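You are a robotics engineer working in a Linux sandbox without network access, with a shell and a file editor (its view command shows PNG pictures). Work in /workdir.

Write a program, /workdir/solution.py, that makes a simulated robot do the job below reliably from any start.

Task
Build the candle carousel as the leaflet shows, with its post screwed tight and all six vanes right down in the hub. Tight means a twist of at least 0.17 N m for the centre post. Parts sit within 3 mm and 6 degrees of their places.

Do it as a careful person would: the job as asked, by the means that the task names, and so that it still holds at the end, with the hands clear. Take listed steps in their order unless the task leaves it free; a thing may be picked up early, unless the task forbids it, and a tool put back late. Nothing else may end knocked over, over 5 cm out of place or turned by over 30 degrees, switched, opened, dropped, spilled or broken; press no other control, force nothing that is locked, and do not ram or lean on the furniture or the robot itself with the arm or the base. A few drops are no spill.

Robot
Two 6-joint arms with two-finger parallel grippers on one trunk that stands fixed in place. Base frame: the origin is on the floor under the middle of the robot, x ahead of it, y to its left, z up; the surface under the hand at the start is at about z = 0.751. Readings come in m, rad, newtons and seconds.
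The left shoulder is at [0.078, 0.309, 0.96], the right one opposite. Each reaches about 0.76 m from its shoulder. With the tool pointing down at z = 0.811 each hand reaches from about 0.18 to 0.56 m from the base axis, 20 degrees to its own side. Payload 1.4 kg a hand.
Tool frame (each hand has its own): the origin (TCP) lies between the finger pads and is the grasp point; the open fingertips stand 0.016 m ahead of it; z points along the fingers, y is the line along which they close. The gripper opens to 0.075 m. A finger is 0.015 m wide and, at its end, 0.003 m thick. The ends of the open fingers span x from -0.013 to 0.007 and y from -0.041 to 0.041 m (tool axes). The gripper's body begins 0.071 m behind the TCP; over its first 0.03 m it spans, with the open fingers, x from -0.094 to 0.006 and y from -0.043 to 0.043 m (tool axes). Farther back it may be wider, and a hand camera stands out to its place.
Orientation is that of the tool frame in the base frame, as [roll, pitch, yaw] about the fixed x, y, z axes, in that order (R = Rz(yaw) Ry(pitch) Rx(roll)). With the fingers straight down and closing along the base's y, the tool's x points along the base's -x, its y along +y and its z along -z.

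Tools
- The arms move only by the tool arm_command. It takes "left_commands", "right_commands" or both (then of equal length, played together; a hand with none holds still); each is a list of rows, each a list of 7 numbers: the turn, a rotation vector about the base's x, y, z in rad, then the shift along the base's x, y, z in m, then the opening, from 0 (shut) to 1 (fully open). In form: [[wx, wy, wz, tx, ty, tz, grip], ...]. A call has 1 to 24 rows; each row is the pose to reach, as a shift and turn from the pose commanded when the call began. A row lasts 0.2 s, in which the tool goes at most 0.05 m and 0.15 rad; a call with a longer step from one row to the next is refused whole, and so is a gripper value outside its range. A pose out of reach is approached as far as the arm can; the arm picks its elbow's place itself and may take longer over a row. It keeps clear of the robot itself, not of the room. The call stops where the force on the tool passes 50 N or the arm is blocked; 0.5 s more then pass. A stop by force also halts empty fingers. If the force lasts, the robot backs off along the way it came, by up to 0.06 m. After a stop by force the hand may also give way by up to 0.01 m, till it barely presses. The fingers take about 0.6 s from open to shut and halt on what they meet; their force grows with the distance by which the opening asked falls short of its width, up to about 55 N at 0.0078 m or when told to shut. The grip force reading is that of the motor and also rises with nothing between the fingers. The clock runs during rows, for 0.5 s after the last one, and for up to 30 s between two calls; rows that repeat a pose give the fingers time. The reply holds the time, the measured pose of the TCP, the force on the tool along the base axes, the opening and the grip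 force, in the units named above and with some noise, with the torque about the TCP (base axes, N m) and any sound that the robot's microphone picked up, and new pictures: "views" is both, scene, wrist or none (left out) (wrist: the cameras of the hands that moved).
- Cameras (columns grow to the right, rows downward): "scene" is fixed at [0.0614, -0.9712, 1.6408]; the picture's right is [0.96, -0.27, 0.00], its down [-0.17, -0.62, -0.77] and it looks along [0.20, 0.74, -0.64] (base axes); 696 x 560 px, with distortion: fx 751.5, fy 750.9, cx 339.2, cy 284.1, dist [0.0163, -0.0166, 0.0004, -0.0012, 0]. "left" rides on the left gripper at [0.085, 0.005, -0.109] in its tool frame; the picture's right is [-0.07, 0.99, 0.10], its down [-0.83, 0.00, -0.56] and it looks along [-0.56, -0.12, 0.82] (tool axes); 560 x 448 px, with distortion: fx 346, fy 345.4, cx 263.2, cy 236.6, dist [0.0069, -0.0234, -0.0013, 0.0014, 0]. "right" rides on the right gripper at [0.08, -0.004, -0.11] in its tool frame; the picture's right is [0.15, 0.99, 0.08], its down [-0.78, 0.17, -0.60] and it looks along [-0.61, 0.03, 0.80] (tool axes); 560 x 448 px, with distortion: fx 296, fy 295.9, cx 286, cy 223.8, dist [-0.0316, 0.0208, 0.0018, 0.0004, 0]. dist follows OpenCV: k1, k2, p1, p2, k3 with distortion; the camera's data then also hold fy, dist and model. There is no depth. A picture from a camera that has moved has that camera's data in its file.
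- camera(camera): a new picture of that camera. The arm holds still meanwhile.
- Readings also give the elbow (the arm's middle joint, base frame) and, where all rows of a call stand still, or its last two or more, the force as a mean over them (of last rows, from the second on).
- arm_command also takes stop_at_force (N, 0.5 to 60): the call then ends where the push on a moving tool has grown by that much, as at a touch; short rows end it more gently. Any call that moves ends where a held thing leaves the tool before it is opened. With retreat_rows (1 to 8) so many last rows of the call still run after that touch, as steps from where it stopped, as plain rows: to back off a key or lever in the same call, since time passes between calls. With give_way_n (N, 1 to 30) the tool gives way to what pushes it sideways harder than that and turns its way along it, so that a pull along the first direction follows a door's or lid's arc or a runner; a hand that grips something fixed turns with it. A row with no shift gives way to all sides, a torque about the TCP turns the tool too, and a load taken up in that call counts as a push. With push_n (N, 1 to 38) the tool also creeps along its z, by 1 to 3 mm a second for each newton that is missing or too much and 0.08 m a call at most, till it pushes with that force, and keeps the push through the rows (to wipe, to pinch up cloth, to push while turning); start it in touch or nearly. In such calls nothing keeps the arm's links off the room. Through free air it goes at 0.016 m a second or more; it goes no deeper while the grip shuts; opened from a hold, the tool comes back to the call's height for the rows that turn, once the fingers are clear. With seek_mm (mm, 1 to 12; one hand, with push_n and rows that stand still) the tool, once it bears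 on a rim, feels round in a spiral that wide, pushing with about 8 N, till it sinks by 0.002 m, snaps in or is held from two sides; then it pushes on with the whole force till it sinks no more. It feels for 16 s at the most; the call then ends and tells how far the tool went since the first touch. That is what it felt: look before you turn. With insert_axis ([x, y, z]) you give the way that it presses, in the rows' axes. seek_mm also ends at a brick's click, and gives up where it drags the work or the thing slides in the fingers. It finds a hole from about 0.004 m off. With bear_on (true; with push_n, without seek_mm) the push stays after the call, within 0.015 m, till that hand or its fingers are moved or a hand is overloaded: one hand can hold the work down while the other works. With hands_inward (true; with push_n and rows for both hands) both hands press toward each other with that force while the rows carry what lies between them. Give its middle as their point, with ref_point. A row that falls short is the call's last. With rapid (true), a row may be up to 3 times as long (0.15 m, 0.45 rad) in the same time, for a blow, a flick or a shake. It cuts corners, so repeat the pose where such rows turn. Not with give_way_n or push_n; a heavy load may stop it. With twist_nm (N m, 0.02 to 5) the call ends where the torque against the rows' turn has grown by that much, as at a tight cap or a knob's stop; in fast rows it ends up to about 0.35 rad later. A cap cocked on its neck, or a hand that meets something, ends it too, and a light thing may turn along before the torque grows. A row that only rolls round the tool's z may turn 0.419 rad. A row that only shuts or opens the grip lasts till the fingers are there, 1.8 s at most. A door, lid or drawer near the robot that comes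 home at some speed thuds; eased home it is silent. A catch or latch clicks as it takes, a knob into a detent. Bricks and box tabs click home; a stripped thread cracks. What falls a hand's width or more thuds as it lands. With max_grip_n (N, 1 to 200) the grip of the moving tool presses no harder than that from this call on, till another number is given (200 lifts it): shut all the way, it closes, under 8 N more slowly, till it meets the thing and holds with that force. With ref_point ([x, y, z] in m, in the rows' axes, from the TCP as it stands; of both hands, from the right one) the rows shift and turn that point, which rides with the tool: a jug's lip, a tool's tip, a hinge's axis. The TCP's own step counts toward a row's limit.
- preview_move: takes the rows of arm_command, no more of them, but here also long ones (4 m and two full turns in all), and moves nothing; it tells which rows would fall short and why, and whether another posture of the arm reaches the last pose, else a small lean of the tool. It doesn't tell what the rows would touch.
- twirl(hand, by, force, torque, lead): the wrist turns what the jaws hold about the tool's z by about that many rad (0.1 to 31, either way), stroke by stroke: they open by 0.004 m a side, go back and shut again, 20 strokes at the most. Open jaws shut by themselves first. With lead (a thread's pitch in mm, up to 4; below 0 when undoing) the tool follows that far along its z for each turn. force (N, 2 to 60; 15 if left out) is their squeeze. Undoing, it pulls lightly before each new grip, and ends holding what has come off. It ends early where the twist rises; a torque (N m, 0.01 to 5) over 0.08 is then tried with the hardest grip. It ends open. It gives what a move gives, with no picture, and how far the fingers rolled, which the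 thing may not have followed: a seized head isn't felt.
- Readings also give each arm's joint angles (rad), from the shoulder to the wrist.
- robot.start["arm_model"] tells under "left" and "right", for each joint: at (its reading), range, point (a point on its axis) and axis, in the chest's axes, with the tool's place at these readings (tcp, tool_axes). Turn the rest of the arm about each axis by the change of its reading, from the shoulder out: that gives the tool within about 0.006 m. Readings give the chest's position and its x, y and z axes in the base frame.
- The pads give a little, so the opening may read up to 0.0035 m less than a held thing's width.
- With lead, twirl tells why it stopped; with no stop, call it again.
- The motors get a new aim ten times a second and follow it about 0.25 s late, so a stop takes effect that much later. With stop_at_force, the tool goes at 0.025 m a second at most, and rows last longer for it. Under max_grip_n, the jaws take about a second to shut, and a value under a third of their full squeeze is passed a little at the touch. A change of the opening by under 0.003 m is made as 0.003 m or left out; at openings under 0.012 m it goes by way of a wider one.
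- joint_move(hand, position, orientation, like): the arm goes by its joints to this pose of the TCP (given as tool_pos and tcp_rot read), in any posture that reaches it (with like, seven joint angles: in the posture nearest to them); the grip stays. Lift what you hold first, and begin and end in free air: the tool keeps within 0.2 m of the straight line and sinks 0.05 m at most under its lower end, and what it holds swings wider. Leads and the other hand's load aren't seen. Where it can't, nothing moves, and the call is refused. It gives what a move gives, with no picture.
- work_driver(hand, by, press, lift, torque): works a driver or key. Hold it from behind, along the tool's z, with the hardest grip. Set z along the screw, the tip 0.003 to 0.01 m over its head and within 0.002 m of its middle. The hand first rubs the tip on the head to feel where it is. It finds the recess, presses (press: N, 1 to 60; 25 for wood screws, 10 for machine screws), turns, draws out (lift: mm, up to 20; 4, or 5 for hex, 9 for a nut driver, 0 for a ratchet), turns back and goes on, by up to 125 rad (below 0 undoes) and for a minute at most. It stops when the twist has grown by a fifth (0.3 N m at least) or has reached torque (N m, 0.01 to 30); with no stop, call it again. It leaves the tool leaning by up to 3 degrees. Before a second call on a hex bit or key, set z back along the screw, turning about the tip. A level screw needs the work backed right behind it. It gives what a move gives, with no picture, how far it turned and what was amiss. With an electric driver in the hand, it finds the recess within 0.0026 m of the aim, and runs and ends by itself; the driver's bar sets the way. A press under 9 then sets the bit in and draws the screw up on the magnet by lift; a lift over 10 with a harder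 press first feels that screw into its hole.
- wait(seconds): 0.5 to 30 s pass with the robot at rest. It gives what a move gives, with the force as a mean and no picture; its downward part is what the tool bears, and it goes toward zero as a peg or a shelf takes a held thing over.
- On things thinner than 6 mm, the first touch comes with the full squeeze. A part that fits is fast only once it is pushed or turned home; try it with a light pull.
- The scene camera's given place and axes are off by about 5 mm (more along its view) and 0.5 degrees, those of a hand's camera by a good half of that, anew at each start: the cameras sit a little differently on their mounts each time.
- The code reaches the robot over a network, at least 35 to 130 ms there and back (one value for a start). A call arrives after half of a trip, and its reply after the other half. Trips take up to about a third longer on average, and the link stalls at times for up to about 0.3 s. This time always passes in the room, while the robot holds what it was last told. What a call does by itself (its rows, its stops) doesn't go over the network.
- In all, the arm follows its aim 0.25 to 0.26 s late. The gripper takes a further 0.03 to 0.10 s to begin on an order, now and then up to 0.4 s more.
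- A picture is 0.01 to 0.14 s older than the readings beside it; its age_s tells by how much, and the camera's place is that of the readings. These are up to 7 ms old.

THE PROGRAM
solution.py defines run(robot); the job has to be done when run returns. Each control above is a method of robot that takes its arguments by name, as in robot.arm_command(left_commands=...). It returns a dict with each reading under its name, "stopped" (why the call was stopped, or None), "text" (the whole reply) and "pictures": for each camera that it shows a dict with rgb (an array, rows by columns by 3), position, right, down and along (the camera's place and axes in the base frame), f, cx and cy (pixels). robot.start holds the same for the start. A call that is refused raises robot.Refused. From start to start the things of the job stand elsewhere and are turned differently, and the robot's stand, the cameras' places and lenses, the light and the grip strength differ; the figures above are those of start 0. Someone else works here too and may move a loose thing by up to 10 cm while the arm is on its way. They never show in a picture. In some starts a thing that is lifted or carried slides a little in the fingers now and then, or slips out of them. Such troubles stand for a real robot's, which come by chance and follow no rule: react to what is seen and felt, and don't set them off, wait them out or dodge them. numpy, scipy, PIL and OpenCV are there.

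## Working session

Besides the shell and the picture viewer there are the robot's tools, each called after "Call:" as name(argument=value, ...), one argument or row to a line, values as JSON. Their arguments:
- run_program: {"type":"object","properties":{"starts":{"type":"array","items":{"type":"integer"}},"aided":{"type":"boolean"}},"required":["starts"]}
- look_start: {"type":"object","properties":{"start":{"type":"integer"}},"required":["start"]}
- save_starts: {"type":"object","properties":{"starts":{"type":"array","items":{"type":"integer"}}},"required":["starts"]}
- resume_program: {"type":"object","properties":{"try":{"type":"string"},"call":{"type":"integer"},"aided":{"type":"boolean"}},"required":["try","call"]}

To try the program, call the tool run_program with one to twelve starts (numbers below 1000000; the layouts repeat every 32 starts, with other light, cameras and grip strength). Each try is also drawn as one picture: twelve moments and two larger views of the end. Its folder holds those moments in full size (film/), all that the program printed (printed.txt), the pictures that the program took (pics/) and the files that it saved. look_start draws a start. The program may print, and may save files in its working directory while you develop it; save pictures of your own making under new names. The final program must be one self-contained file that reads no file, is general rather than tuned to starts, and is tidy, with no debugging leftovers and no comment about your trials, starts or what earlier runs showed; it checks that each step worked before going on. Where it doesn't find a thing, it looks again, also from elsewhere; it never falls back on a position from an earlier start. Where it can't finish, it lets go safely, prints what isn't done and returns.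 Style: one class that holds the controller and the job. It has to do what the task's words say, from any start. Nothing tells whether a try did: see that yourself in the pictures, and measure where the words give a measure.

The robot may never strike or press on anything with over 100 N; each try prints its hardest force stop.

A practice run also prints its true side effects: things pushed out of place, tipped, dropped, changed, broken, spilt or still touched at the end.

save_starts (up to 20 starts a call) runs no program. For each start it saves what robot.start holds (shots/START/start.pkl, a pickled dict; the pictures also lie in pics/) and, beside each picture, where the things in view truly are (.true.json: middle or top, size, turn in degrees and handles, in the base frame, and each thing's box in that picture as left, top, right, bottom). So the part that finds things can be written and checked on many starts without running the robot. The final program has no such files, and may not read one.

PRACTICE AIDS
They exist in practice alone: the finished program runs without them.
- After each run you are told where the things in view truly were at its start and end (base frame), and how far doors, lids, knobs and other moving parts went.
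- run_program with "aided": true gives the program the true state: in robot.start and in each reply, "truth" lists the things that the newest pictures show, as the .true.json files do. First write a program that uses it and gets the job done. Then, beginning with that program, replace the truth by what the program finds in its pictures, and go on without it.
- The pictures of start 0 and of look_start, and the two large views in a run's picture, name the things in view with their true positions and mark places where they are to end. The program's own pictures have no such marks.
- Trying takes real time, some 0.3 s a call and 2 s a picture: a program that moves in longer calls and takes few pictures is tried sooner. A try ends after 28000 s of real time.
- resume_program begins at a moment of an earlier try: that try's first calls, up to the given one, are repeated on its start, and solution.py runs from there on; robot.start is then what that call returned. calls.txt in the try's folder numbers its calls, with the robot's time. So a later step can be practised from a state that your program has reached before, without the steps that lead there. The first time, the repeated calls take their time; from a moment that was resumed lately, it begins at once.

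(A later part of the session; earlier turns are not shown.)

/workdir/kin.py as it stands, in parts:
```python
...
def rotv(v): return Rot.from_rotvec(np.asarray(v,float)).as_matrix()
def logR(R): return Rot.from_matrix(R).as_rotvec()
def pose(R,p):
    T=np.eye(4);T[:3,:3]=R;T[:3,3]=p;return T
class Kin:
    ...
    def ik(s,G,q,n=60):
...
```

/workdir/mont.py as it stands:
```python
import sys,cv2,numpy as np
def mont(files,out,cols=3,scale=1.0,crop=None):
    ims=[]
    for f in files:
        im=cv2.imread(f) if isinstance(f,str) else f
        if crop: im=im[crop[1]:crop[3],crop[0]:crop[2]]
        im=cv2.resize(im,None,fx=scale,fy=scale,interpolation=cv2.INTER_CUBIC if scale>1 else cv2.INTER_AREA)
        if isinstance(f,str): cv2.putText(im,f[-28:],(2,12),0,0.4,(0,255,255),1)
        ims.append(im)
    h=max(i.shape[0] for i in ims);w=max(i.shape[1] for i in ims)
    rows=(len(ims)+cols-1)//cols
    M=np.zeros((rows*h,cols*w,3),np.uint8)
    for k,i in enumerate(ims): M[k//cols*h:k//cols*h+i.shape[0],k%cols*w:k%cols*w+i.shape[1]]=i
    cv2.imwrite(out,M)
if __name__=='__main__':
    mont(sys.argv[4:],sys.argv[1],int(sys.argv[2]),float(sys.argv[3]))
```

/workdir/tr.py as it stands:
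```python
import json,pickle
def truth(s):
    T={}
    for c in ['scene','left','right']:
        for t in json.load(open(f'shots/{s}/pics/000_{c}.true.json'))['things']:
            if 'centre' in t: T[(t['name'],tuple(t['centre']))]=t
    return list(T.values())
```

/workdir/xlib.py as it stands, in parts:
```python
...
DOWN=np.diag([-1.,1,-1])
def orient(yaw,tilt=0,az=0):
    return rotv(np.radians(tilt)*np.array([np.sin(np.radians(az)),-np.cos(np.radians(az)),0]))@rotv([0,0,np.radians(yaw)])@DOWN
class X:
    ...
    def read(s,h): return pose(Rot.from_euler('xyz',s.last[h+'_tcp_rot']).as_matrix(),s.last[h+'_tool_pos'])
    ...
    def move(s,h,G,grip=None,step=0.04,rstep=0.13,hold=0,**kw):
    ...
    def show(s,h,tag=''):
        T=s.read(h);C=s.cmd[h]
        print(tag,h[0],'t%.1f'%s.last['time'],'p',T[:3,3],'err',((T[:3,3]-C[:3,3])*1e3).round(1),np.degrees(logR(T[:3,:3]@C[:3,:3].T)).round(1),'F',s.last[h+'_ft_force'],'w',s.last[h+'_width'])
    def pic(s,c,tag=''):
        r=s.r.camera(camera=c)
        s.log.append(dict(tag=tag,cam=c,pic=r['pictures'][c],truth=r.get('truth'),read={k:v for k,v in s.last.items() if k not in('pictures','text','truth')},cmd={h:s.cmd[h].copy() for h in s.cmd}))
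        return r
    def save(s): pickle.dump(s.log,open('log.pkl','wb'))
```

```bash
cd /workdir; python3 -c "
from tr import *
for s in [0,32,4,36,68,8,40,1000,24,56]:
    T=truth(s)
    V=[t for t in T if t['name']=='wooden vane']
    b=[t for t in T if t['name']=='carousel base'][0];z=b['foot_top_z'][0]
    print(s,b['centre'],b['size'][0],[(c['name'],c['tilt']) for c in T if c.get('tilt',0)>3 and 'vane' != c['name'][-4:]],[(t['centre'][0],t['centre'][1],t['yaw'],t['tilt']) for t in V if t['tilt']>4])
"
python3 -c "
from mont import *
mont(['shots/%d/pics/000_right.png'%i for i in list(range(1,12))+[24,56,28,20]]+['shots/%d/pics/000_left.png'%i for i in [1,2,3,5,6,8,10,16,20,23,25,26,28,30,31]],'v/b.png',6,0.56)
"
```

```text
0 [0.431, -0.03, 0.769] 0.157 [] [(0.27, 0.297, -68.0, 31), (0.542, 0.326, 5.0, 37)]
32 [0.431, -0.03, 0.769] 0.157 [] [(0.267, 0.293, -65.0, 31), (0.532, 0.339, -2.0, 37)]
4 [0.441, 0.127, 0.759] 0.157 [] [(0.313, 0.484, -16.0, 31), (0.299, 0.319, 139.0, 90), (0.46, 0.345, -98.0, 37), (0.561, 0.388, -105.0, 33)]
36 [0.441, 0.127, 0.759] 0.157 [] [(0.315, 0.484, -15.0, 31), (0.296, 0.322, 137.0, 90), (0.456, 0.344, -101.0, 38), (0.568, 0.386, -104.0, 90)]
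68 [0.441, 0.127, 0.759] 0.157 [] [(0.314, 0.484, -19.0, 31), (0.298, 0.31, 133.0, 94), (0.46, 0.348, -90.0, 36), (0.562, 0.387, -105.0, 33)]
8 [0.54, 0.143, 0.764] 0.154 [] [(0.724, 0.485, -100.0, 137), (0.418, 0.351, -40.0, 31)]
40 [0.54, 0.143, 0.764] 0.154 [] [(0.741, 0.479, -106.0, 137), (0.413, 0.352, -41.0, 31)]
1000 [0.54, 0.143, 0.764] 0.154 [] [(0.68, 0.49, -101.0, 118), (0.418, 0.354, -41.0, 31)]
24 [0.473, 0.061, 0.764] 0.152 [('vane hub', 20)] [(0.432, 0.242, -93.0, 37)]
56 [0.473, 0.061, 0.764] 0.152 [('vane hub', 20)] [(0.445, 0.243, -103.0, 37)]
```

View /workdir/v/b.png

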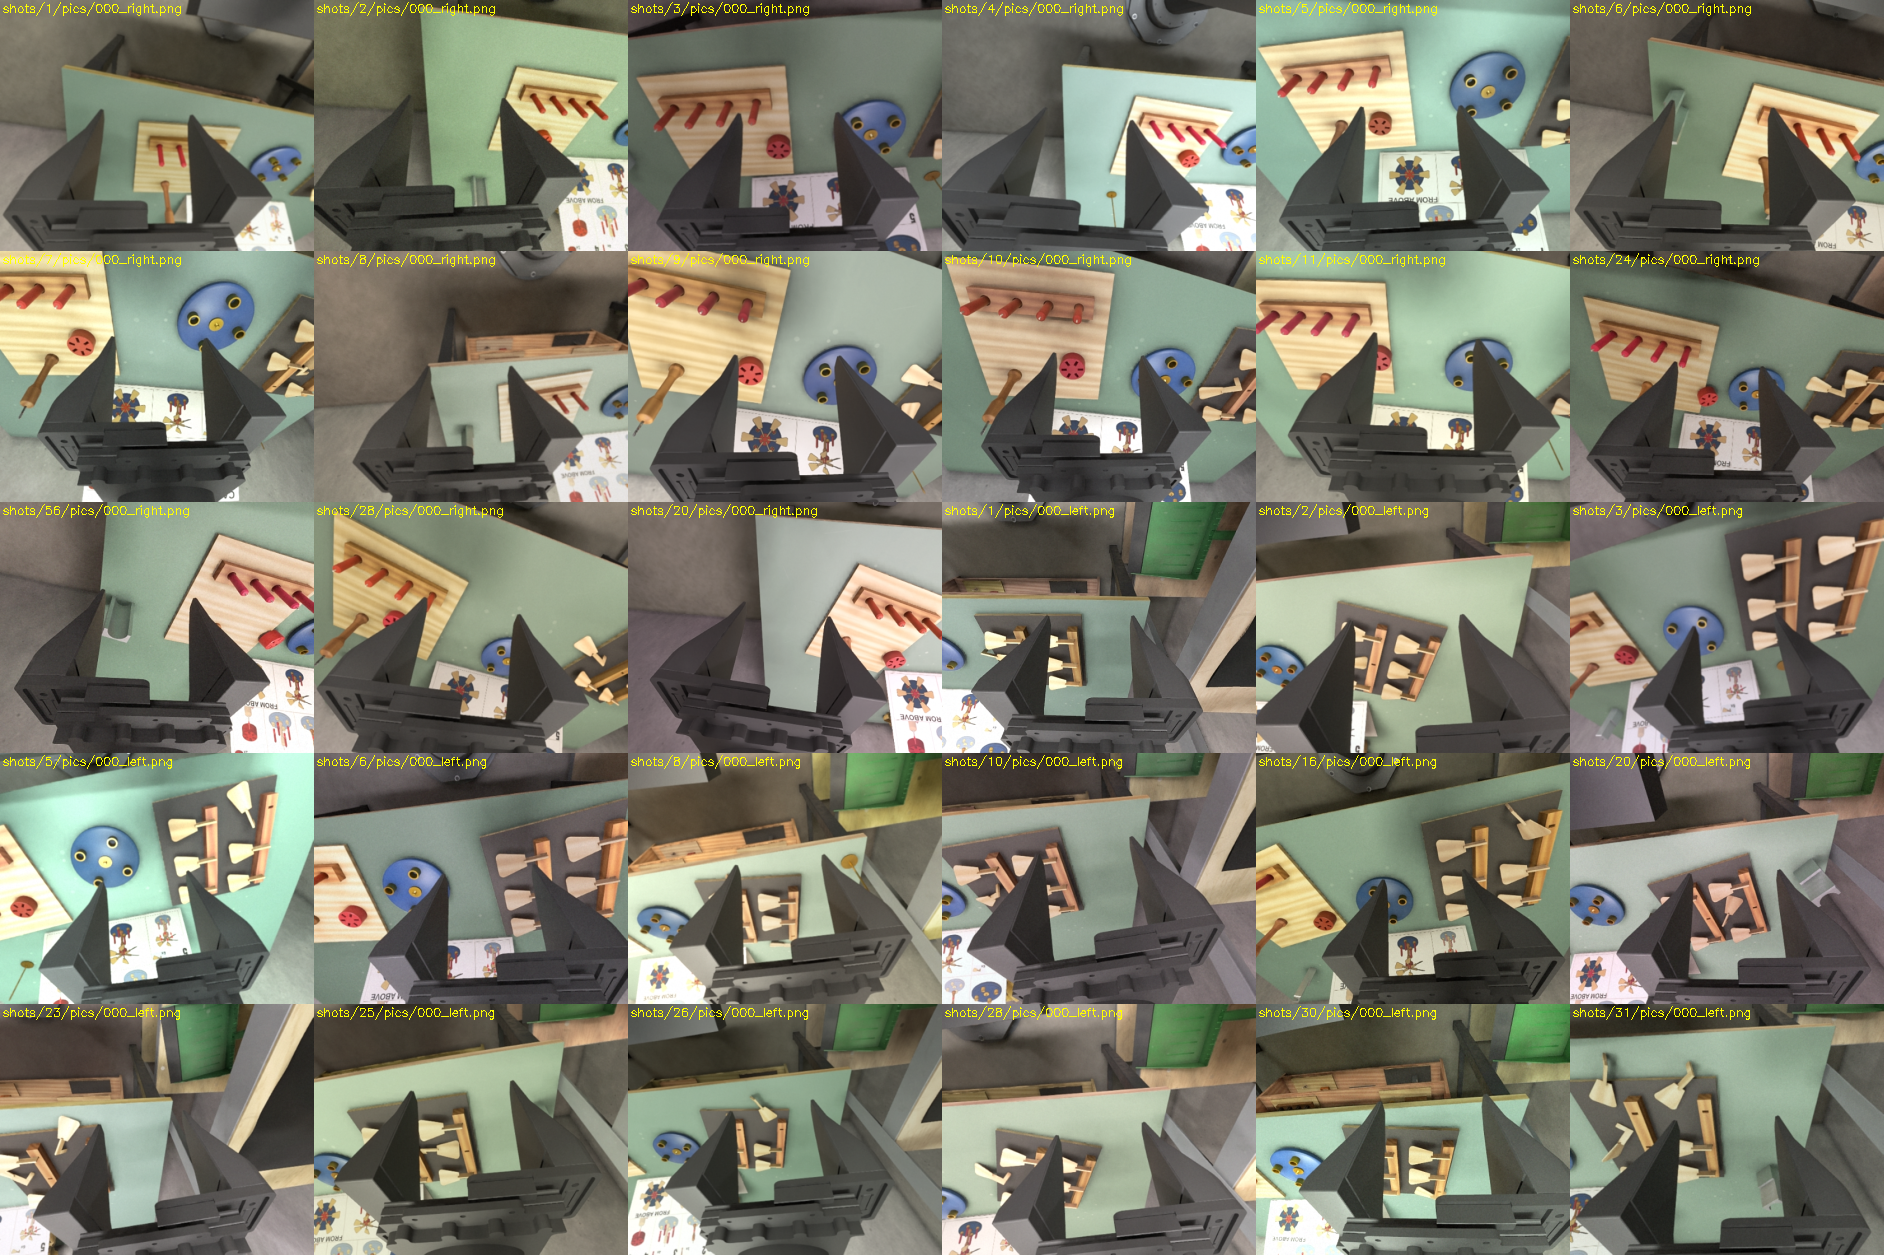

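```bash
cd /workdir; cat > vis0.py <<'E'
import numpy as np, cv2, pickle, json
from scipy.spatial import ConvexHull
from kin import *
np.set_printoptions(precision=3,suppress=True,linewidth=170)
inv=np.linalg.inv
def apply(T,P): return np.asarray(P)@T[:3,:3].T+T[:3,3]
def unit(v): return v/np.maximum(np.linalg.norm(v,axis=-1,keepdims=True),1e-12)
class View:
    def __init__(s,p):
        u,_,v=np.linalg.svd(np.array([p['right'],p['down'],p['along']]).T)
        s.T=pose(u@v,p['position']);s.f=np.array([p['f'],p.get('fy',p['f'])]);s.c=np.array([p['cx'],p['cy']])
        K=np.array([[s.f[0],0,s.c[0]],[0,s.f[1],s.c[1]],[0,0,1]]);h,w=p['rgb'].shape[:2]
        m=cv2.initUndistortRectifyMap(K,np.array(p['dist'],float),None,K,(w,h),cv2.CV_32FC1)
        s.rgb=cv2.remap(np.asarray(p['rgb'],np.float32),*m,cv2.INTER_CUBIC,borderMode=cv2.BORDER_REPLICATE).clip(0,255)
        s.ok=((m[0]>1)&(m[0]<w-2)&(m[1]>1)&(m[1]<h-2)).astype(np.float32)
        L=np.log(cv2.GaussianBlur(s.rgb,(0,0),0.8)+6);u=L[...,0]-L[...,1];v=L[...,1]-L[...,2];l=L.max(2)
        sg=lambda x:1/(1+np.exp(-np.clip(x,-20,20)))
        s.maps={'red':sg((u-0.55-v*0.5)/0.06),'blue':sg((-v-0.15)/0.04),'pale':sg((v-0.13)/0.03)*sg((u+0.04)/0.03)*sg((v*0.8+0.02-u)/0.03)*sg((l-4.5)/0.1),
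          'brass':sg((v-0.4)/0.08)*sg((v*0.6-u)/0.05),'brown':sg((u-0.3)/0.04)*sg((v-0.15)/0.04),'grey':sg((0.13-np.hypot(u,v))/0.02)*sg((4.7-l)/0.1)}
    def px(s,P):
        C=apply(inv(s.T),P);return C[...,:2]/C[...,2:]*s.f+s.c
def sample(img,uv): return cv2.remap(img,uv[...,0].astype(np.float32),uv[...,1].astype(np.float32),cv2.INTER_LINEAR)
def ring(r,z,c=(0,0),n=40):
    a=np.arange(n)*2*np.pi/n;return np.c_[c[0]+r*np.cos(a),c[1]+r*np.sin(a),np.full(n,z)]
def lathe(*rz,c=(0,0),n=40): return np.vstack([ring(r,z,c,n) for r,z in rz])
def box(x,y,z): return np.array([[a,b,c] for a in x for b in y for c in z],float)
class Shape:
    # pieces: (verts,stuff); marks: (loop,stuff,sign)
    def __init__(s,pieces,marks=(),k=1e-3,hull=True):
        s.items=[(v*k,m,1) for v,m in pieces]+[(v*k,m,g) for v,m,g in marks];s.np=len(pieces)
        s.V=np.vstack([i[0] for i in s.items]);s.off=np.cumsum([0]+[len(i[0]) for i in s.items])
        if hull:s.H=[np.unique(ConvexHull(v*k).equations.round(7),axis=0) for v,m in pieces]
    def contour(s,view,T,gap=3):
        uv=view.px(apply(T,s.V));eye=apply(inv(T),view.T[:3,3]);out=[]
        for k,(v,m,g) in enumerate(s.items):
            p=uv[s.off[k]:s.off[k+1]]
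            a=cv2.convexHull(p.astype(np.float32),returnPoints=False)[:,0];b=np.roll(a,-1)
            d=p[b]-p[a];L=np.linalg.norm(d,axis=1);cum=np.r_[0,np.cumsum(L)]
            t=np.arange(gap/2,min(cum[-1],5000),gap);e=np.searchsorted(cum,t)-1;f=(t-cum[e])/L[e]
            n=unit(np.c_[d[e,1],-d[e,0]])
            e1=np.searchsorted(cum,(t+1.5)%cum[-1])-1;e0=np.searchsorted(cum,(t-1.5)%cum[-1])-1
            keep=(unit(d[e1])*unit(d[e0])).sum(1)>0.7
            out.append(np.c_[a[e]+s.off[k],b[e]+s.off[k],f,n,np.full(len(e),k)][keep])
        o=np.vstack(out);P=s.points(o);K=o[:,5].astype(int)
        Rc=T[:3,:3].T@view.T[:3,:3];D=P-eye;dist=np.linalg.norm(D,axis=1)
        keep=np.ones(len(P),bool);stuff=np.array([i[1] for i in s.items])[K]
        for j,H in enumerate(s.H):
            for push in (0,2.0):
                Dj=D+(o[:,3:5]@Rc[:,:2].T)*(push*dist/view.f[0])[:,None]
                den=Dj@H[:,:3].T;t=-(H[:,:3]@eye+H[:,3])/np.where(np.abs(den)<1e-12,1e-12,den)
                t0=np.where(den<0,t,-9).max(1);t1=np.where(den>0,t,9).min(1);hit=t0<t1
                front=hit&(t0<1-0.0004/dist)
                if push==0: keep&=~(front&(K!=j))
                else: keep&=~((K!=j)&(K<s.np)&hit&((stuff==s.items[j][1])|(t0<1-0.004/dist)))
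        return o[keep]
    def points(s,o): return s.V[o[:,0].astype(int)]*(1-o[:,2:3])+s.V[o[:,1].astype(int)]*o[:,2:3]
    def mask(s,view,T,stuff=None):
        M=np.zeros(view.ok.shape,np.uint8)
        for v,m,g in s.items[:s.np]:
            cv2.fillConvexPoly(M,cv2.convexHull((view.px(apply(T,v))*16).astype(np.int32)),1 if stuff in(None,m) else 0,shift=4)
        return M
def measure(view,sh,T,reach,fine):
    o=sh.contour(view,T);P=sh.points(o);uv=view.px(apply(T,P));n=o[:,3:5];K=o[:,5].astype(int)
    st=0.5;t=np.arange(-reach-3,reach+3.01,st);G=uv[:,None]+t[None,:,None]*n[:,None]
    tg=np.c_[-n[:,1],n[:,0]][:,None]
    ok=sample(view.ok,G).min(1)>0.99
    if fine:
        I=sum(sample(view.rgb,G+a*tg) for a in(-1,0,1))/3
        S=np.linalg.norm(I[:,8:-4]+I[:,7:-5]-I[:,5:-7]-I[:,4:-8],axis=2)/2;w=np.clip((S.max(1)-6)/25,0,1)
    else:
        I=np.zeros(G.shape[:2])
        for k in set(K): I[K==k]=sample(view.maps[sh.items[k][1]],G[K==k])*sh.items[k][2]
        S=sum(I[:,6-j:I.shape[1]-6-j]-I[:,6+j:I.shape[1]-6+j] for j in(2,4,6))/3;w=np.clip((S.max(1)-0.2)/0.4,0,1)
    t=t[6:-6];i=(S*np.exp(-0.5*(t/reach/1.2)**2)).argmax(1);r=np.arange(len(i))
    for _ in range(2):
        i=i.clip(1,len(t)-2);i=i+(S[r,i+1]>S[r,i])*1-((S[r,i-1]>S[r,i])&(S[r,i+1]<=S[r,i]))*1
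    ok&=(i>0)&(i<len(t)-1);i=i.clip(1,len(t)-2)
    a,b,c=S[r,i-1],S[r,i],S[r,i+1];d=t[i]+st*np.clip(0.5*(a-c)/np.minimum(a-2*b+c,-1e-6),-1,1)
    return o,uv+d[:,None]*n,w*ok
def fit(view,sh,T,sig=(0.3,0.3,0.3,0.05,0.05,0.05),plan=((12,0),(8,0),(5,0),(3,0),(2,1),(2,1),(1.5,1))):
    T0=T.copy();T=T.copy();sig=np.array(sig)
    for reach,fine in plan:
        o,m,w=measure(view,sh,T,reach,fine);P=sh.points(o);n=o[:,3:5]
        for it in range(4):
            A=inv(view.T)@T;C=apply(A,P);r=((m-(C[:,:2]/C[:,2:]*view.f+view.c))*n).sum(1)
            g=n*view.f/C[:,2:];g=np.c_[g,-(g*C[:,:2]).sum(1)/C[:,2]]@A[:3,:3]
            J=np.c_[np.cross(P,g),g];sc=max(reach/4,0.5)*(2 if it==0 else 1);W=w/(1+(r/sc)**2)/sc**2/3
            E=inv(T)@T0;e=np.r_[logR(E[:3,:3]),E[:3,3]]
            H=J.T@(J*W[:,None])+np.diag(sig**-2);d=np.linalg.solve(H,J.T@(W*r)+e/sig**2)
            T=T@pose(rotv(d[:3]),d[3:])
    return T,dict(o=o,m=m,w=w,r=r,good=((np.abs(r)<1)&(w>0.2)).mean(),H=H)
def shift(view,sh,T,stuff,rad=45):
    M=sh.mask(view,T,stuff);Mb=cv2.dilate(M,np.ones((11,11)));k=(2.*M-Mb).astype(np.float32)
    x,y,w,h=cv2.boundingRect(Mb)
    if w==0:return T
    I=cv2.copyMakeBorder((view.maps[stuff]-0.5).astype(np.float32),rad,rad,rad,rad,0)[y:y+h+2*rad,x:x+w+2*rad]
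    S=cv2.matchTemplate(I,k[y:y+h,x:x+w],cv2.TM_CCORR);dy,dx=np.array(np.unravel_index(S.argmax(),S.shape))-rad
    c=np.array([x+w/2,y+h/2]);a=unit(np.r_[(c-view.c)/view.f,1]);b=unit(np.r_[(c+[dx,dy]-view.c)/view.f,1])
    return view.T@pose(rotv(np.cross(a,b)),0)@inv(view.T)@T
def draw(view,sh,T,size=420,info=None):
    uv=view.px(apply(T,sh.points(sh.contour(view,T,2))));ins=(uv>0).all(1)&(uv<view.ok.shape[::-1]).all(1)
    if not ins.any():return np.zeros((size,size,3),np.uint8)
    lo=uv[ins].min(0)-10;hi=uv[ins].max(0)+10;k=size/(hi-lo).max()
    im=cv2.warpAffine(view.rgb[...,::-1],np.array([[k,0,-lo[0]*k],[0,k,-lo[1]*k]]),(size,size),flags=cv2.INTER_CUBIC).clip(0,255).astype(np.uint8)
    for p in (uv-lo)*k: cv2.circle(im,tuple((p*16).astype(int)),14,(255,255,0),-1,cv2.LINE_AA,4)
    return im
def shape_fit(make,p,free,obs,k,rounds=4,sig=(0.3,0.3,0.3,0.05,0.05,0.05),psig=2.0,coarse=True):
    p=dict(p);p0=dict(p)
    for rd in range(rounds):
        sh=Shape(*make(p),k=k);plan=((5,0),(3,0)) if rd<2 and coarse else ((2,1),(2,1))
        dS=[Shape(*make({**p,f:p[f]+0.01}),k=k,hull=False) for f in free]
        H=np.eye(len(free))/psig**2;b=np.array([p0[f]-p[f] for f in free])/psig**2;rs=[]
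        for ob in obs:
            v=ob[0];T,I=fit(v,sh,ob[1],sig,plan);ob[1]=T;o=I['o'];n=o[:,3:5];P=sh.points(o);u=v.px(apply(T,P));r=((I['m']-u)*n).sum(1)
            Js=np.array([((v.px(apply(T,d.points(o)))-u)*n).sum(1)/0.01 for d in dS]).T
            Jp=np.array([((v.px(apply(T@pose(rotv(e[:3]),e[3:]),P))-u)*n).sum(1)/1e-6 for e in np.eye(6)*1e-6]).T
            sc=1.5 if rd<2 else 0.5;W=I['w']/(1+(r/sc)**2)/sc**2
            A=Jp.T@(Jp*W[:,None])+np.diag(np.array(sig)**-2.);B=Js.T@(Jp*W[:,None])
            H+=Js.T@(Js*W[:,None])-B@np.linalg.solve(A,B.T);b+=Js.T@(W*r)-B@np.linalg.solve(A,Jp.T@(W*r));rs.append(np.median(np.abs(r[I['w']>0.2])))
        d=np.linalg.solve(H,b)
        for f,x in zip(free,d):p[f]+=x
    print(' '.join(f'{f}={p[f]:.2f}({e:.2f})' for f,e in zip(free,np.sqrt(np.diag(inv(H))))));print('res',np.round(rs,2))
    return p
def mk_hub(p):
    sl=np.array([[p['r0'],-p['w']/2,p['h']],[p['r1'],-p['w']/2,p['h']],[p['r1'],p['w']/2,p['h']],[p['r0'],p['w']/2,p['h']]])
    return [(lathe((p['R']-p['c'],0),(p['R'],p['c']),(p['R'],p['h']-p['c']),(p['R']-p['c'],p['h']),n=60),'red')],[(sl@rotv([0,0,i*np.pi/3]).T,'red',-1) for i in range(6)]
HUB=dict(R=24,h=24,c=1,r0=10,r1=21,w=5)
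def mk_base(p):
    C=[p['Rc']*np.array([np.cos(a),np.sin(a)]) for a in np.pi/4+np.arange(4)*np.pi/2]
    return [(lathe((p['R'],0),(p['R'],p['t']-p['c']),(p['R']-p['c'],p['t']),n=90),'blue')]+[(lathe((p['ro'],p['t']),(p['ro'],p['H']),c=c),'brass') for c in C]+[(lathe((p['rw'],p['t']),(p['rw'],p['zw'])),'brass')],[(ring(p['ri'],p['H'],c),'brass',-1) for c in C]+[(ring(p['ro'],p['H'],c),'brass',1) for c in C]
BASE=dict(R=70,t=15,c=2,Rc=48,ro=9.5,ri=6.8,H=31.2,rw=13,zw=17)
def mk_vane(p):
    a=np.arctan2(p['w1']-p['w0'],p['x1']-p['x0']);r=p['r'];cx=p['x1']-r;cy=p['w1']-r*np.tan(a)-r/np.cos(a)
    t=np.linspace(np.pi/2+a,0,7);half=np.vstack([[p['x0'],p['w0']],np.c_[cx+r*np.cos(t),cy+r*np.sin(t)]]);ol=np.vstack([half,half*[1,-1]])
    bl=np.vstack([np.c_[ol,np.full(len(ol),z)] for z in(-p['bt']/2,p['bt']/2)])@rotv([np.radians(p['ang']),0,0]).T+[0,0,p['bz']]
    y=(-p['t']/2,p['t']/2)
    return [(bl,'pale'),(box((-5,p['xs']),y,(-p['h']/2,p['h']/2)),'pale'),(box((-5,p['xt']),y,(-p['d'],p['h']/2)),'pale')],[]
VANE=dict(x0=33,x1=81,w0=11,w1=23,r=7,bt=2,ang=-35,bz=0,t=4,h=10,xs=37,xt=5,d=23)
E
cat > f1.py <<'E'
from vis0 import *
from mont import mont
from tr import truth
L=pickle.load(open('runs/003_start0/log.pkl','rb'));V=[View(l['pic']) for l in L]
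k=1.12e-3;ims=[]
T0=pose(rotv([0,0,np.radians(145)]),[0.448,-0.176,0.7625]);sh=Shape(*mk_hub(HUB),k=k);obs=[]
for i in [9,10,11,14,16,17]:
    best=max((fit(V[i],sh,shift(V[i],sh,T0@pose(rotv([0,0,a]),0),'red')) for a in(0,0.52)),key=lambda x:x[1]['good'])
    obs.append([V[i],best[0]])
p=shape_fit(mk_hub,HUB,['c','r0','r1','w','h'],obs,k,5);sh=Shape(*mk_hub(p),k=k)
for v,T in obs: print((T[:3,3]-T0[:3,3])*1e3,np.degrees(logR(T[:3,:3]@T0[:3,:3].T)))
ims+=[draw(v,sh,T) for v,T in obs[1:3]]
T0=pose(rotv([0,0,np.radians(-178)]),[0.431,-0.03,0.751]);sh=Shape(*mk_base(BASE),k=k);obs=[]
for i in [0,3,9,10,11,12,13]:
    obs.append([V[i],fit(V[i],sh,shift(V[i],sh,T0,'blue'))[0]])
obs.pop(1)
p=shape_fit(mk_base,BASE,['t','c','Rc','ro','ri','rw','zw','H'],obs,k,6);sh=Shape(*mk_base(p),k=k)
for v,T in obs: print((T[:3,3]-T0[:3,3])*1e3,np.degrees(logR(T[:3,:3]@T0[:3,:3].T)))
ims+=[draw(v,sh,T) for v,T in obs[-3:]]
obs=[]
for ang in(-35,35):
  sh=Shape(*mk_vane({**VANE,'ang':ang}),k=k)
  T0=pose(rotv([0,0,np.radians(-86)]),[0.327,0.183,0.785])@pose(np.eye(3),[-38*k,0,5*k])
  for i in [2,3]:
    T,I=fit(V[i],sh,shift(V[i],sh,T0,'pale'));print(ang,I['good'],np.degrees(logR(T[:3,:3]@T0[:3,:3].T)))
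  ims.append(draw(V[i],sh,T))
mont(ims,'v/a.png',4)
E
python3 f1.py
```

```text
c=0.81(0.16) r0=10.14(0.05) r1=21.28(0.61) w=4.66(0.04) h=23.70(0.31)
res [0.2  0.13 0.17 0.18 0.17 0.17]
[ 1.897 -6.441  0.405] [-1.429  1.651  1.823]
[-1.028 -5.1    1.872] [-1.603  1.982  1.407]
[ 1.564 -3.403  2.863] [-2.084  1.414  1.851]
[-5.767 -3.495 -2.616] [-1.397  2.101  1.556]
[-12.972  -2.012  -4.777] [-1.509  2.126  1.263]
[-14.536  -2.661  -1.558] [-0.689  2.439  1.693]
t=13.61(0.16) c=5.13(0.10) Rc=48.14(0.03) ro=9.78(0.01) ri=7.14(0.02) rw=12.67(0.04) zw=17.39(0.20) H=27.61(0.16)
res [0.29 0.24 0.3  0.28 0.23 0.31]
[13.055 -4.143  8.493] [-0.539 -1.239  1.772]
[-4.91  -6.442  3.17 ] [-1.936  1.72   2.126]
[-6.401 -5.704  2.63 ] [-2.29   1.509  2.073]
[-4.75  -3.918  3.734] [-1.858  1.685  2.316]
[-4.072 -8.252  9.282] [-2.045  1.114  2.151]
[ 1.789 -2.658  7.619] [-1.742  1.119  2.195]
-35 0.5148514851485149 [-7.849 -3.51   1.208]
-35 0.42857142857142855 [-0.495  5.159  2.933]
35 0.88 [-4.541  0.317  0.967]
35 0.6931216931216931 [-6.648 -2.359  3.36 ]
```

View /workdir/v/a.png

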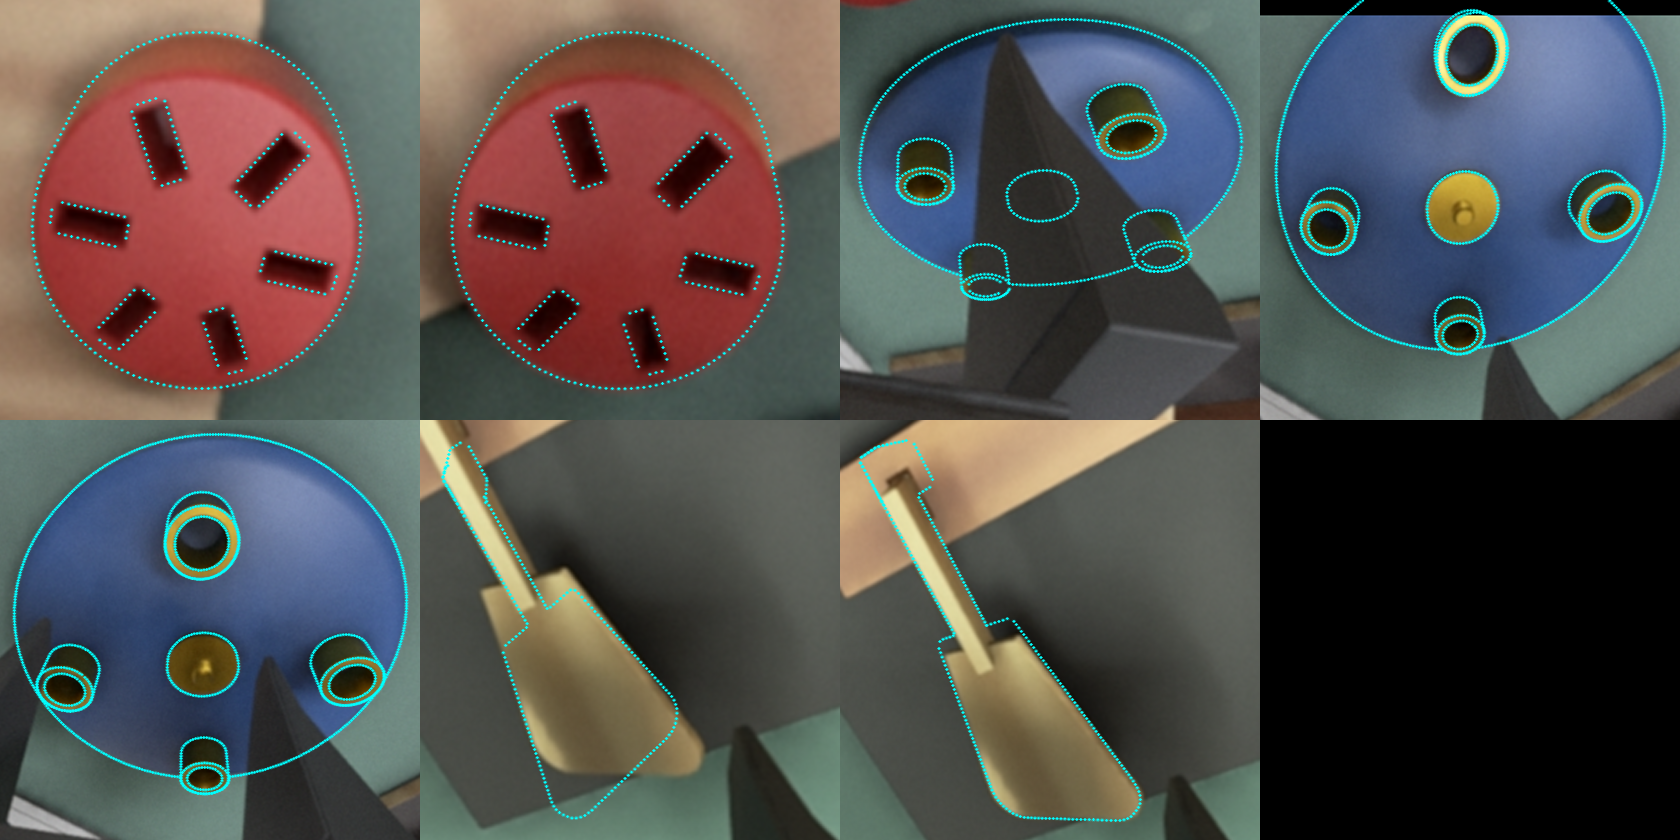

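```bash
cd /workdir; sed -i 's/def contour(s,view,T,gap=3)/def contour(s,view,T,gap=2)/' vis0.py; cat >> vis0.py <<'E'
VANE['ang']=35
HUB=dict(R=24,h=24,c=0.8,r0=10.2,r1=20.7,w=4.66)
BASE=dict(R=70,t=14,c=4,Rc=48,ro=9.78,ri=7.14,H=28,rw=12.7,zw=17)
def mk_post(p):
    return [(lathe((p['r0'],0),(p['r0'],p['z0']),(p['r1'],p['z1'])),'brown'),(lathe((p['r1'],p['z1']),(p['r2'],p['z2'])),'brown'),(lathe((p['r2'],p['z2']),(p['r3'],p['z3']),(p['r4'],p['z4']-p['c']),(p['r4']-p['c'],p['z4'])),'brown'),(lathe((p['rp'],p['z4']),(p['rp'],p['H']),n=12),'grey')],[]
POST=dict(r0=13,z0=10,r1=7,z1=35,r2=6,z2=85,r3=9.5,z3=95,r4=9.5,z4=126,c=1,rp=1.3,H=145.6)
def mk_candle(p):
    return [(lathe((p['r'],0),(p['r'],p['h']-p['c']),(p['r']-p['c'],p['h']),n=24),'red')],[]
CANDLE=dict(r=6,h=70,c=1)
E
cat > f2.py <<'E'
from vis0 import *
from mont import mont
L=pickle.load(open('runs/003_start0/log.pkl','rb'));V=[View(l['pic']) for l in L]
k=1.12e-3;ims=[]
sh=Shape(*mk_vane(VANE),k=k);obs=[]
T0=pose(rotv([0,0,np.radians(-68)])@rotv([np.radians(-30),0,0]),[0.27,0.297,0.764])@pose(np.eye(3),[-38*k,0,5*k])
for i in [4,5,6,7]:
    T,I=fit(V[i],sh,shift(V[i],sh,T0,'pale'));obs.append([V[i],T,T0])
T0=pose(rotv([0,0,np.radians(-86)]),[0.327,0.183,0.785])@pose(np.eye(3),[-38*k,0,5*k])
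p=shape_fit(mk_vane,VANE,['x0','w0','w1','r','ang','bz','t','h','xs','xt','d'],obs,k,8);sh=Shape(*mk_vane(p),k=k)
for v,T,T0 in obs: print((T[:3,3]-T0[:3,3])*1e3,np.degrees(logR(T[:3,:3]@T0[:3,:3].T)))
ims+=[draw(v,sh,T) for v,T,_ in obs]
sh=Shape(*mk_post(POST),k=k);obs=[]
T0=pose(np.eye(3),[0.493,-0.36,0.7625]);sig=(0.3,0.3,0.001,0.05,0.05,0.05)
for i in [16,17,18,19]:
    T,I=fit(V[i],sh,shift(V[i],sh,T0,'brown'),sig);obs.append([V[i],T,T0])
p=shape_fit(mk_post,POST,[f for f in POST if f not in('r0',)],obs,k,8,sig,4);sh=Shape(*mk_post(p),k=k)
for v,T,T0 in obs: print((T[:3,3]-T0[:3,3])*1e3,np.degrees(logR(T[:3,:3]@T0[:3,:3].T)))
ims+=[draw(v,sh,T) for v,T,_ in obs]
mont(ims,'v/a.png',4)
E
python3 f2.py
```

```text
x0=31.23(0.06) w0=10.27(0.03) w1=23.24(0.04) r=7.38(0.07) ang=30.32(0.35) bz=0.01(0.06) t=3.77(0.10) h=11.63(0.12) xs=36.98(2.00) xt=4.30(0.06) d=22.84(0.18)
res [0.07 0.16 0.09 0.11]
[ 1.659 -2.157  0.525] [5.7   2.516 2.363]
[ 3.903 -2.688  3.46 ] [7.14  2.536 2.703]
[4.93  6.095 4.633] [8.279 2.59  2.841]
[-1.009 -9.693  1.605] [5.89  2.14  2.035]
z0=5.34(0.70) r1=6.77(0.08) z1=25.67(0.74) r2=6.37(0.11) z2=79.87(1.51) r3=10.36(0.17) z3=93.49(1.60) r4=10.40(0.20) z4=124.54(1.35) c=1.09(0.63) rp=1.50(0.05) H=146.95(3.32)
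res [0.13 0.1  0.12 0.09]
[-6.239 -2.173 -3.717] [-1.253 -0.711 -0.095]
[-8.104 -2.86   0.746] [-0.282 -0.005 -0.083]
[-4.297 -3.421 -8.378] [-0.704 -2.401 -0.205]
[-1.895 -3.069 -9.825] [-0.753 -3.067 -0.134]
```

View /workdir/v/a.png

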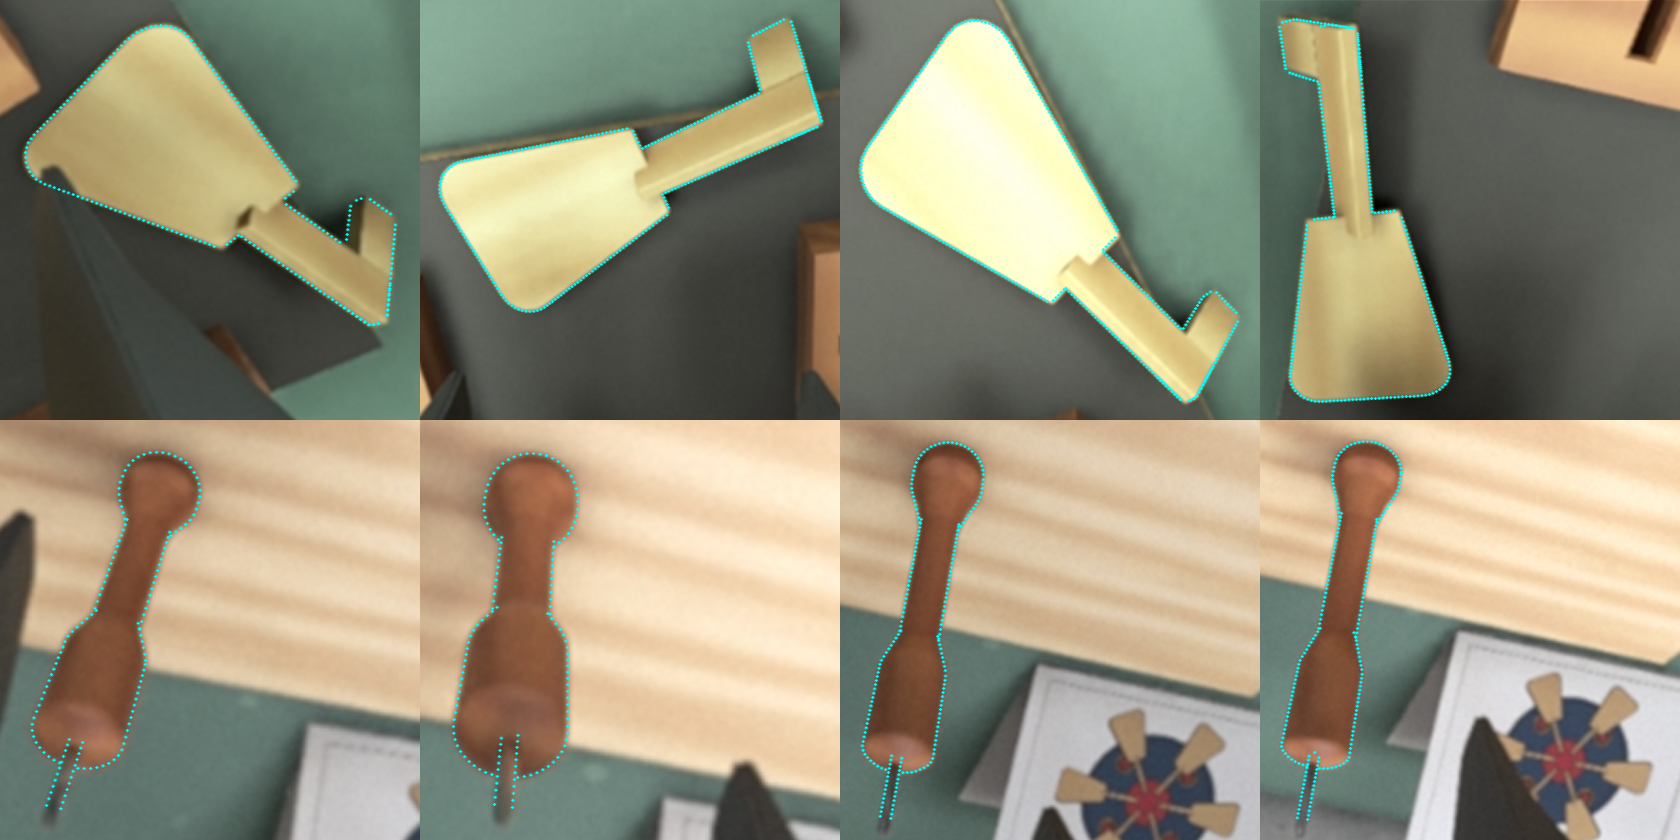

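```bash
cd /workdir; cat > e2.py <<'E'
def run(robot):
    x=X(robot);rng=np.random.default_rng(1)
    T={t['name']:t for t in x.truth};B=np.array(T['carousel base']['centre'])
    for h,sy in(('left',1),('right',-1)):
        x.move(h,pose(DOWN,[0.26,0.4*sy,1.0]))
    for h,sy in(('left',1),('right',-1)):
        p=robot.start['pictures'][h];x0=X(robot).read(h);Cam=np.linalg.inv(x0)@pose(np.array([p['right'],p['down'],p['along']]).T,p['position'])
        az=np.degrees(np.arctan2(B[1]-0.3*sy,B[0]-0.06));L=[]
        while len(L)<14:
            G=pose(orient(az+rng.uniform(-110,110),rng.uniform(0,40),az+rng.uniform(-110,110)),B*[1,1,0]+rng.uniform([-0.2,-0.15,0.87],[0.08,0.15,0.98]))
            c=np.linalg.inv(G@Cam)@np.r_[B,1]
            if not(abs(c[0]/c[2])<0.4 and -0.45<c[1]/c[2]<-0.15):continue
            q,e=x.kin[h].ik(G,x.kin[h].at,25)
            if e<1e-4 and (np.abs(q[:,None]-x.kin[h].rng)>0.1).all() and q[2]<2.5:L.append((q,G))
        L.sort(key=lambda a:a[0][5])
        x.move(h,pose(DOWN,[0.3,B[1]+0.1*sy,0.98]))
        for i,(q,G) in enumerate(L):
            x.move(h,G,grip=[1,1,0.7,0.3,0,0.06,1][i%7],hold=3);x.show(h);x.pic(h)
        G=pose(orient(az),[0.36,0.03*sy,0.93]);x.move(h,G,hold=2);x.show(h,'A')
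        for ax in range(3):
            for d in [0.5]*5+[-0.5]*5:
                G=G.copy();G[ax,3]+=d*1e-3;x.move(h,G);x.show(h,'S%d %+.1f'%(ax,d))
        for i in range(3):x.last=robot.wait(seconds=1);x.show(h,'W')
        x.move(h,pose(DOWN,[0.3,B[1]+0.1*sy,0.98]))
        x.move(h,pose(DOWN,[0.26,0.4*sy,1.0]))
    x.save()
E
cat kin.py xlib.py e2.py > solution.py
```

```text
(no output)
```

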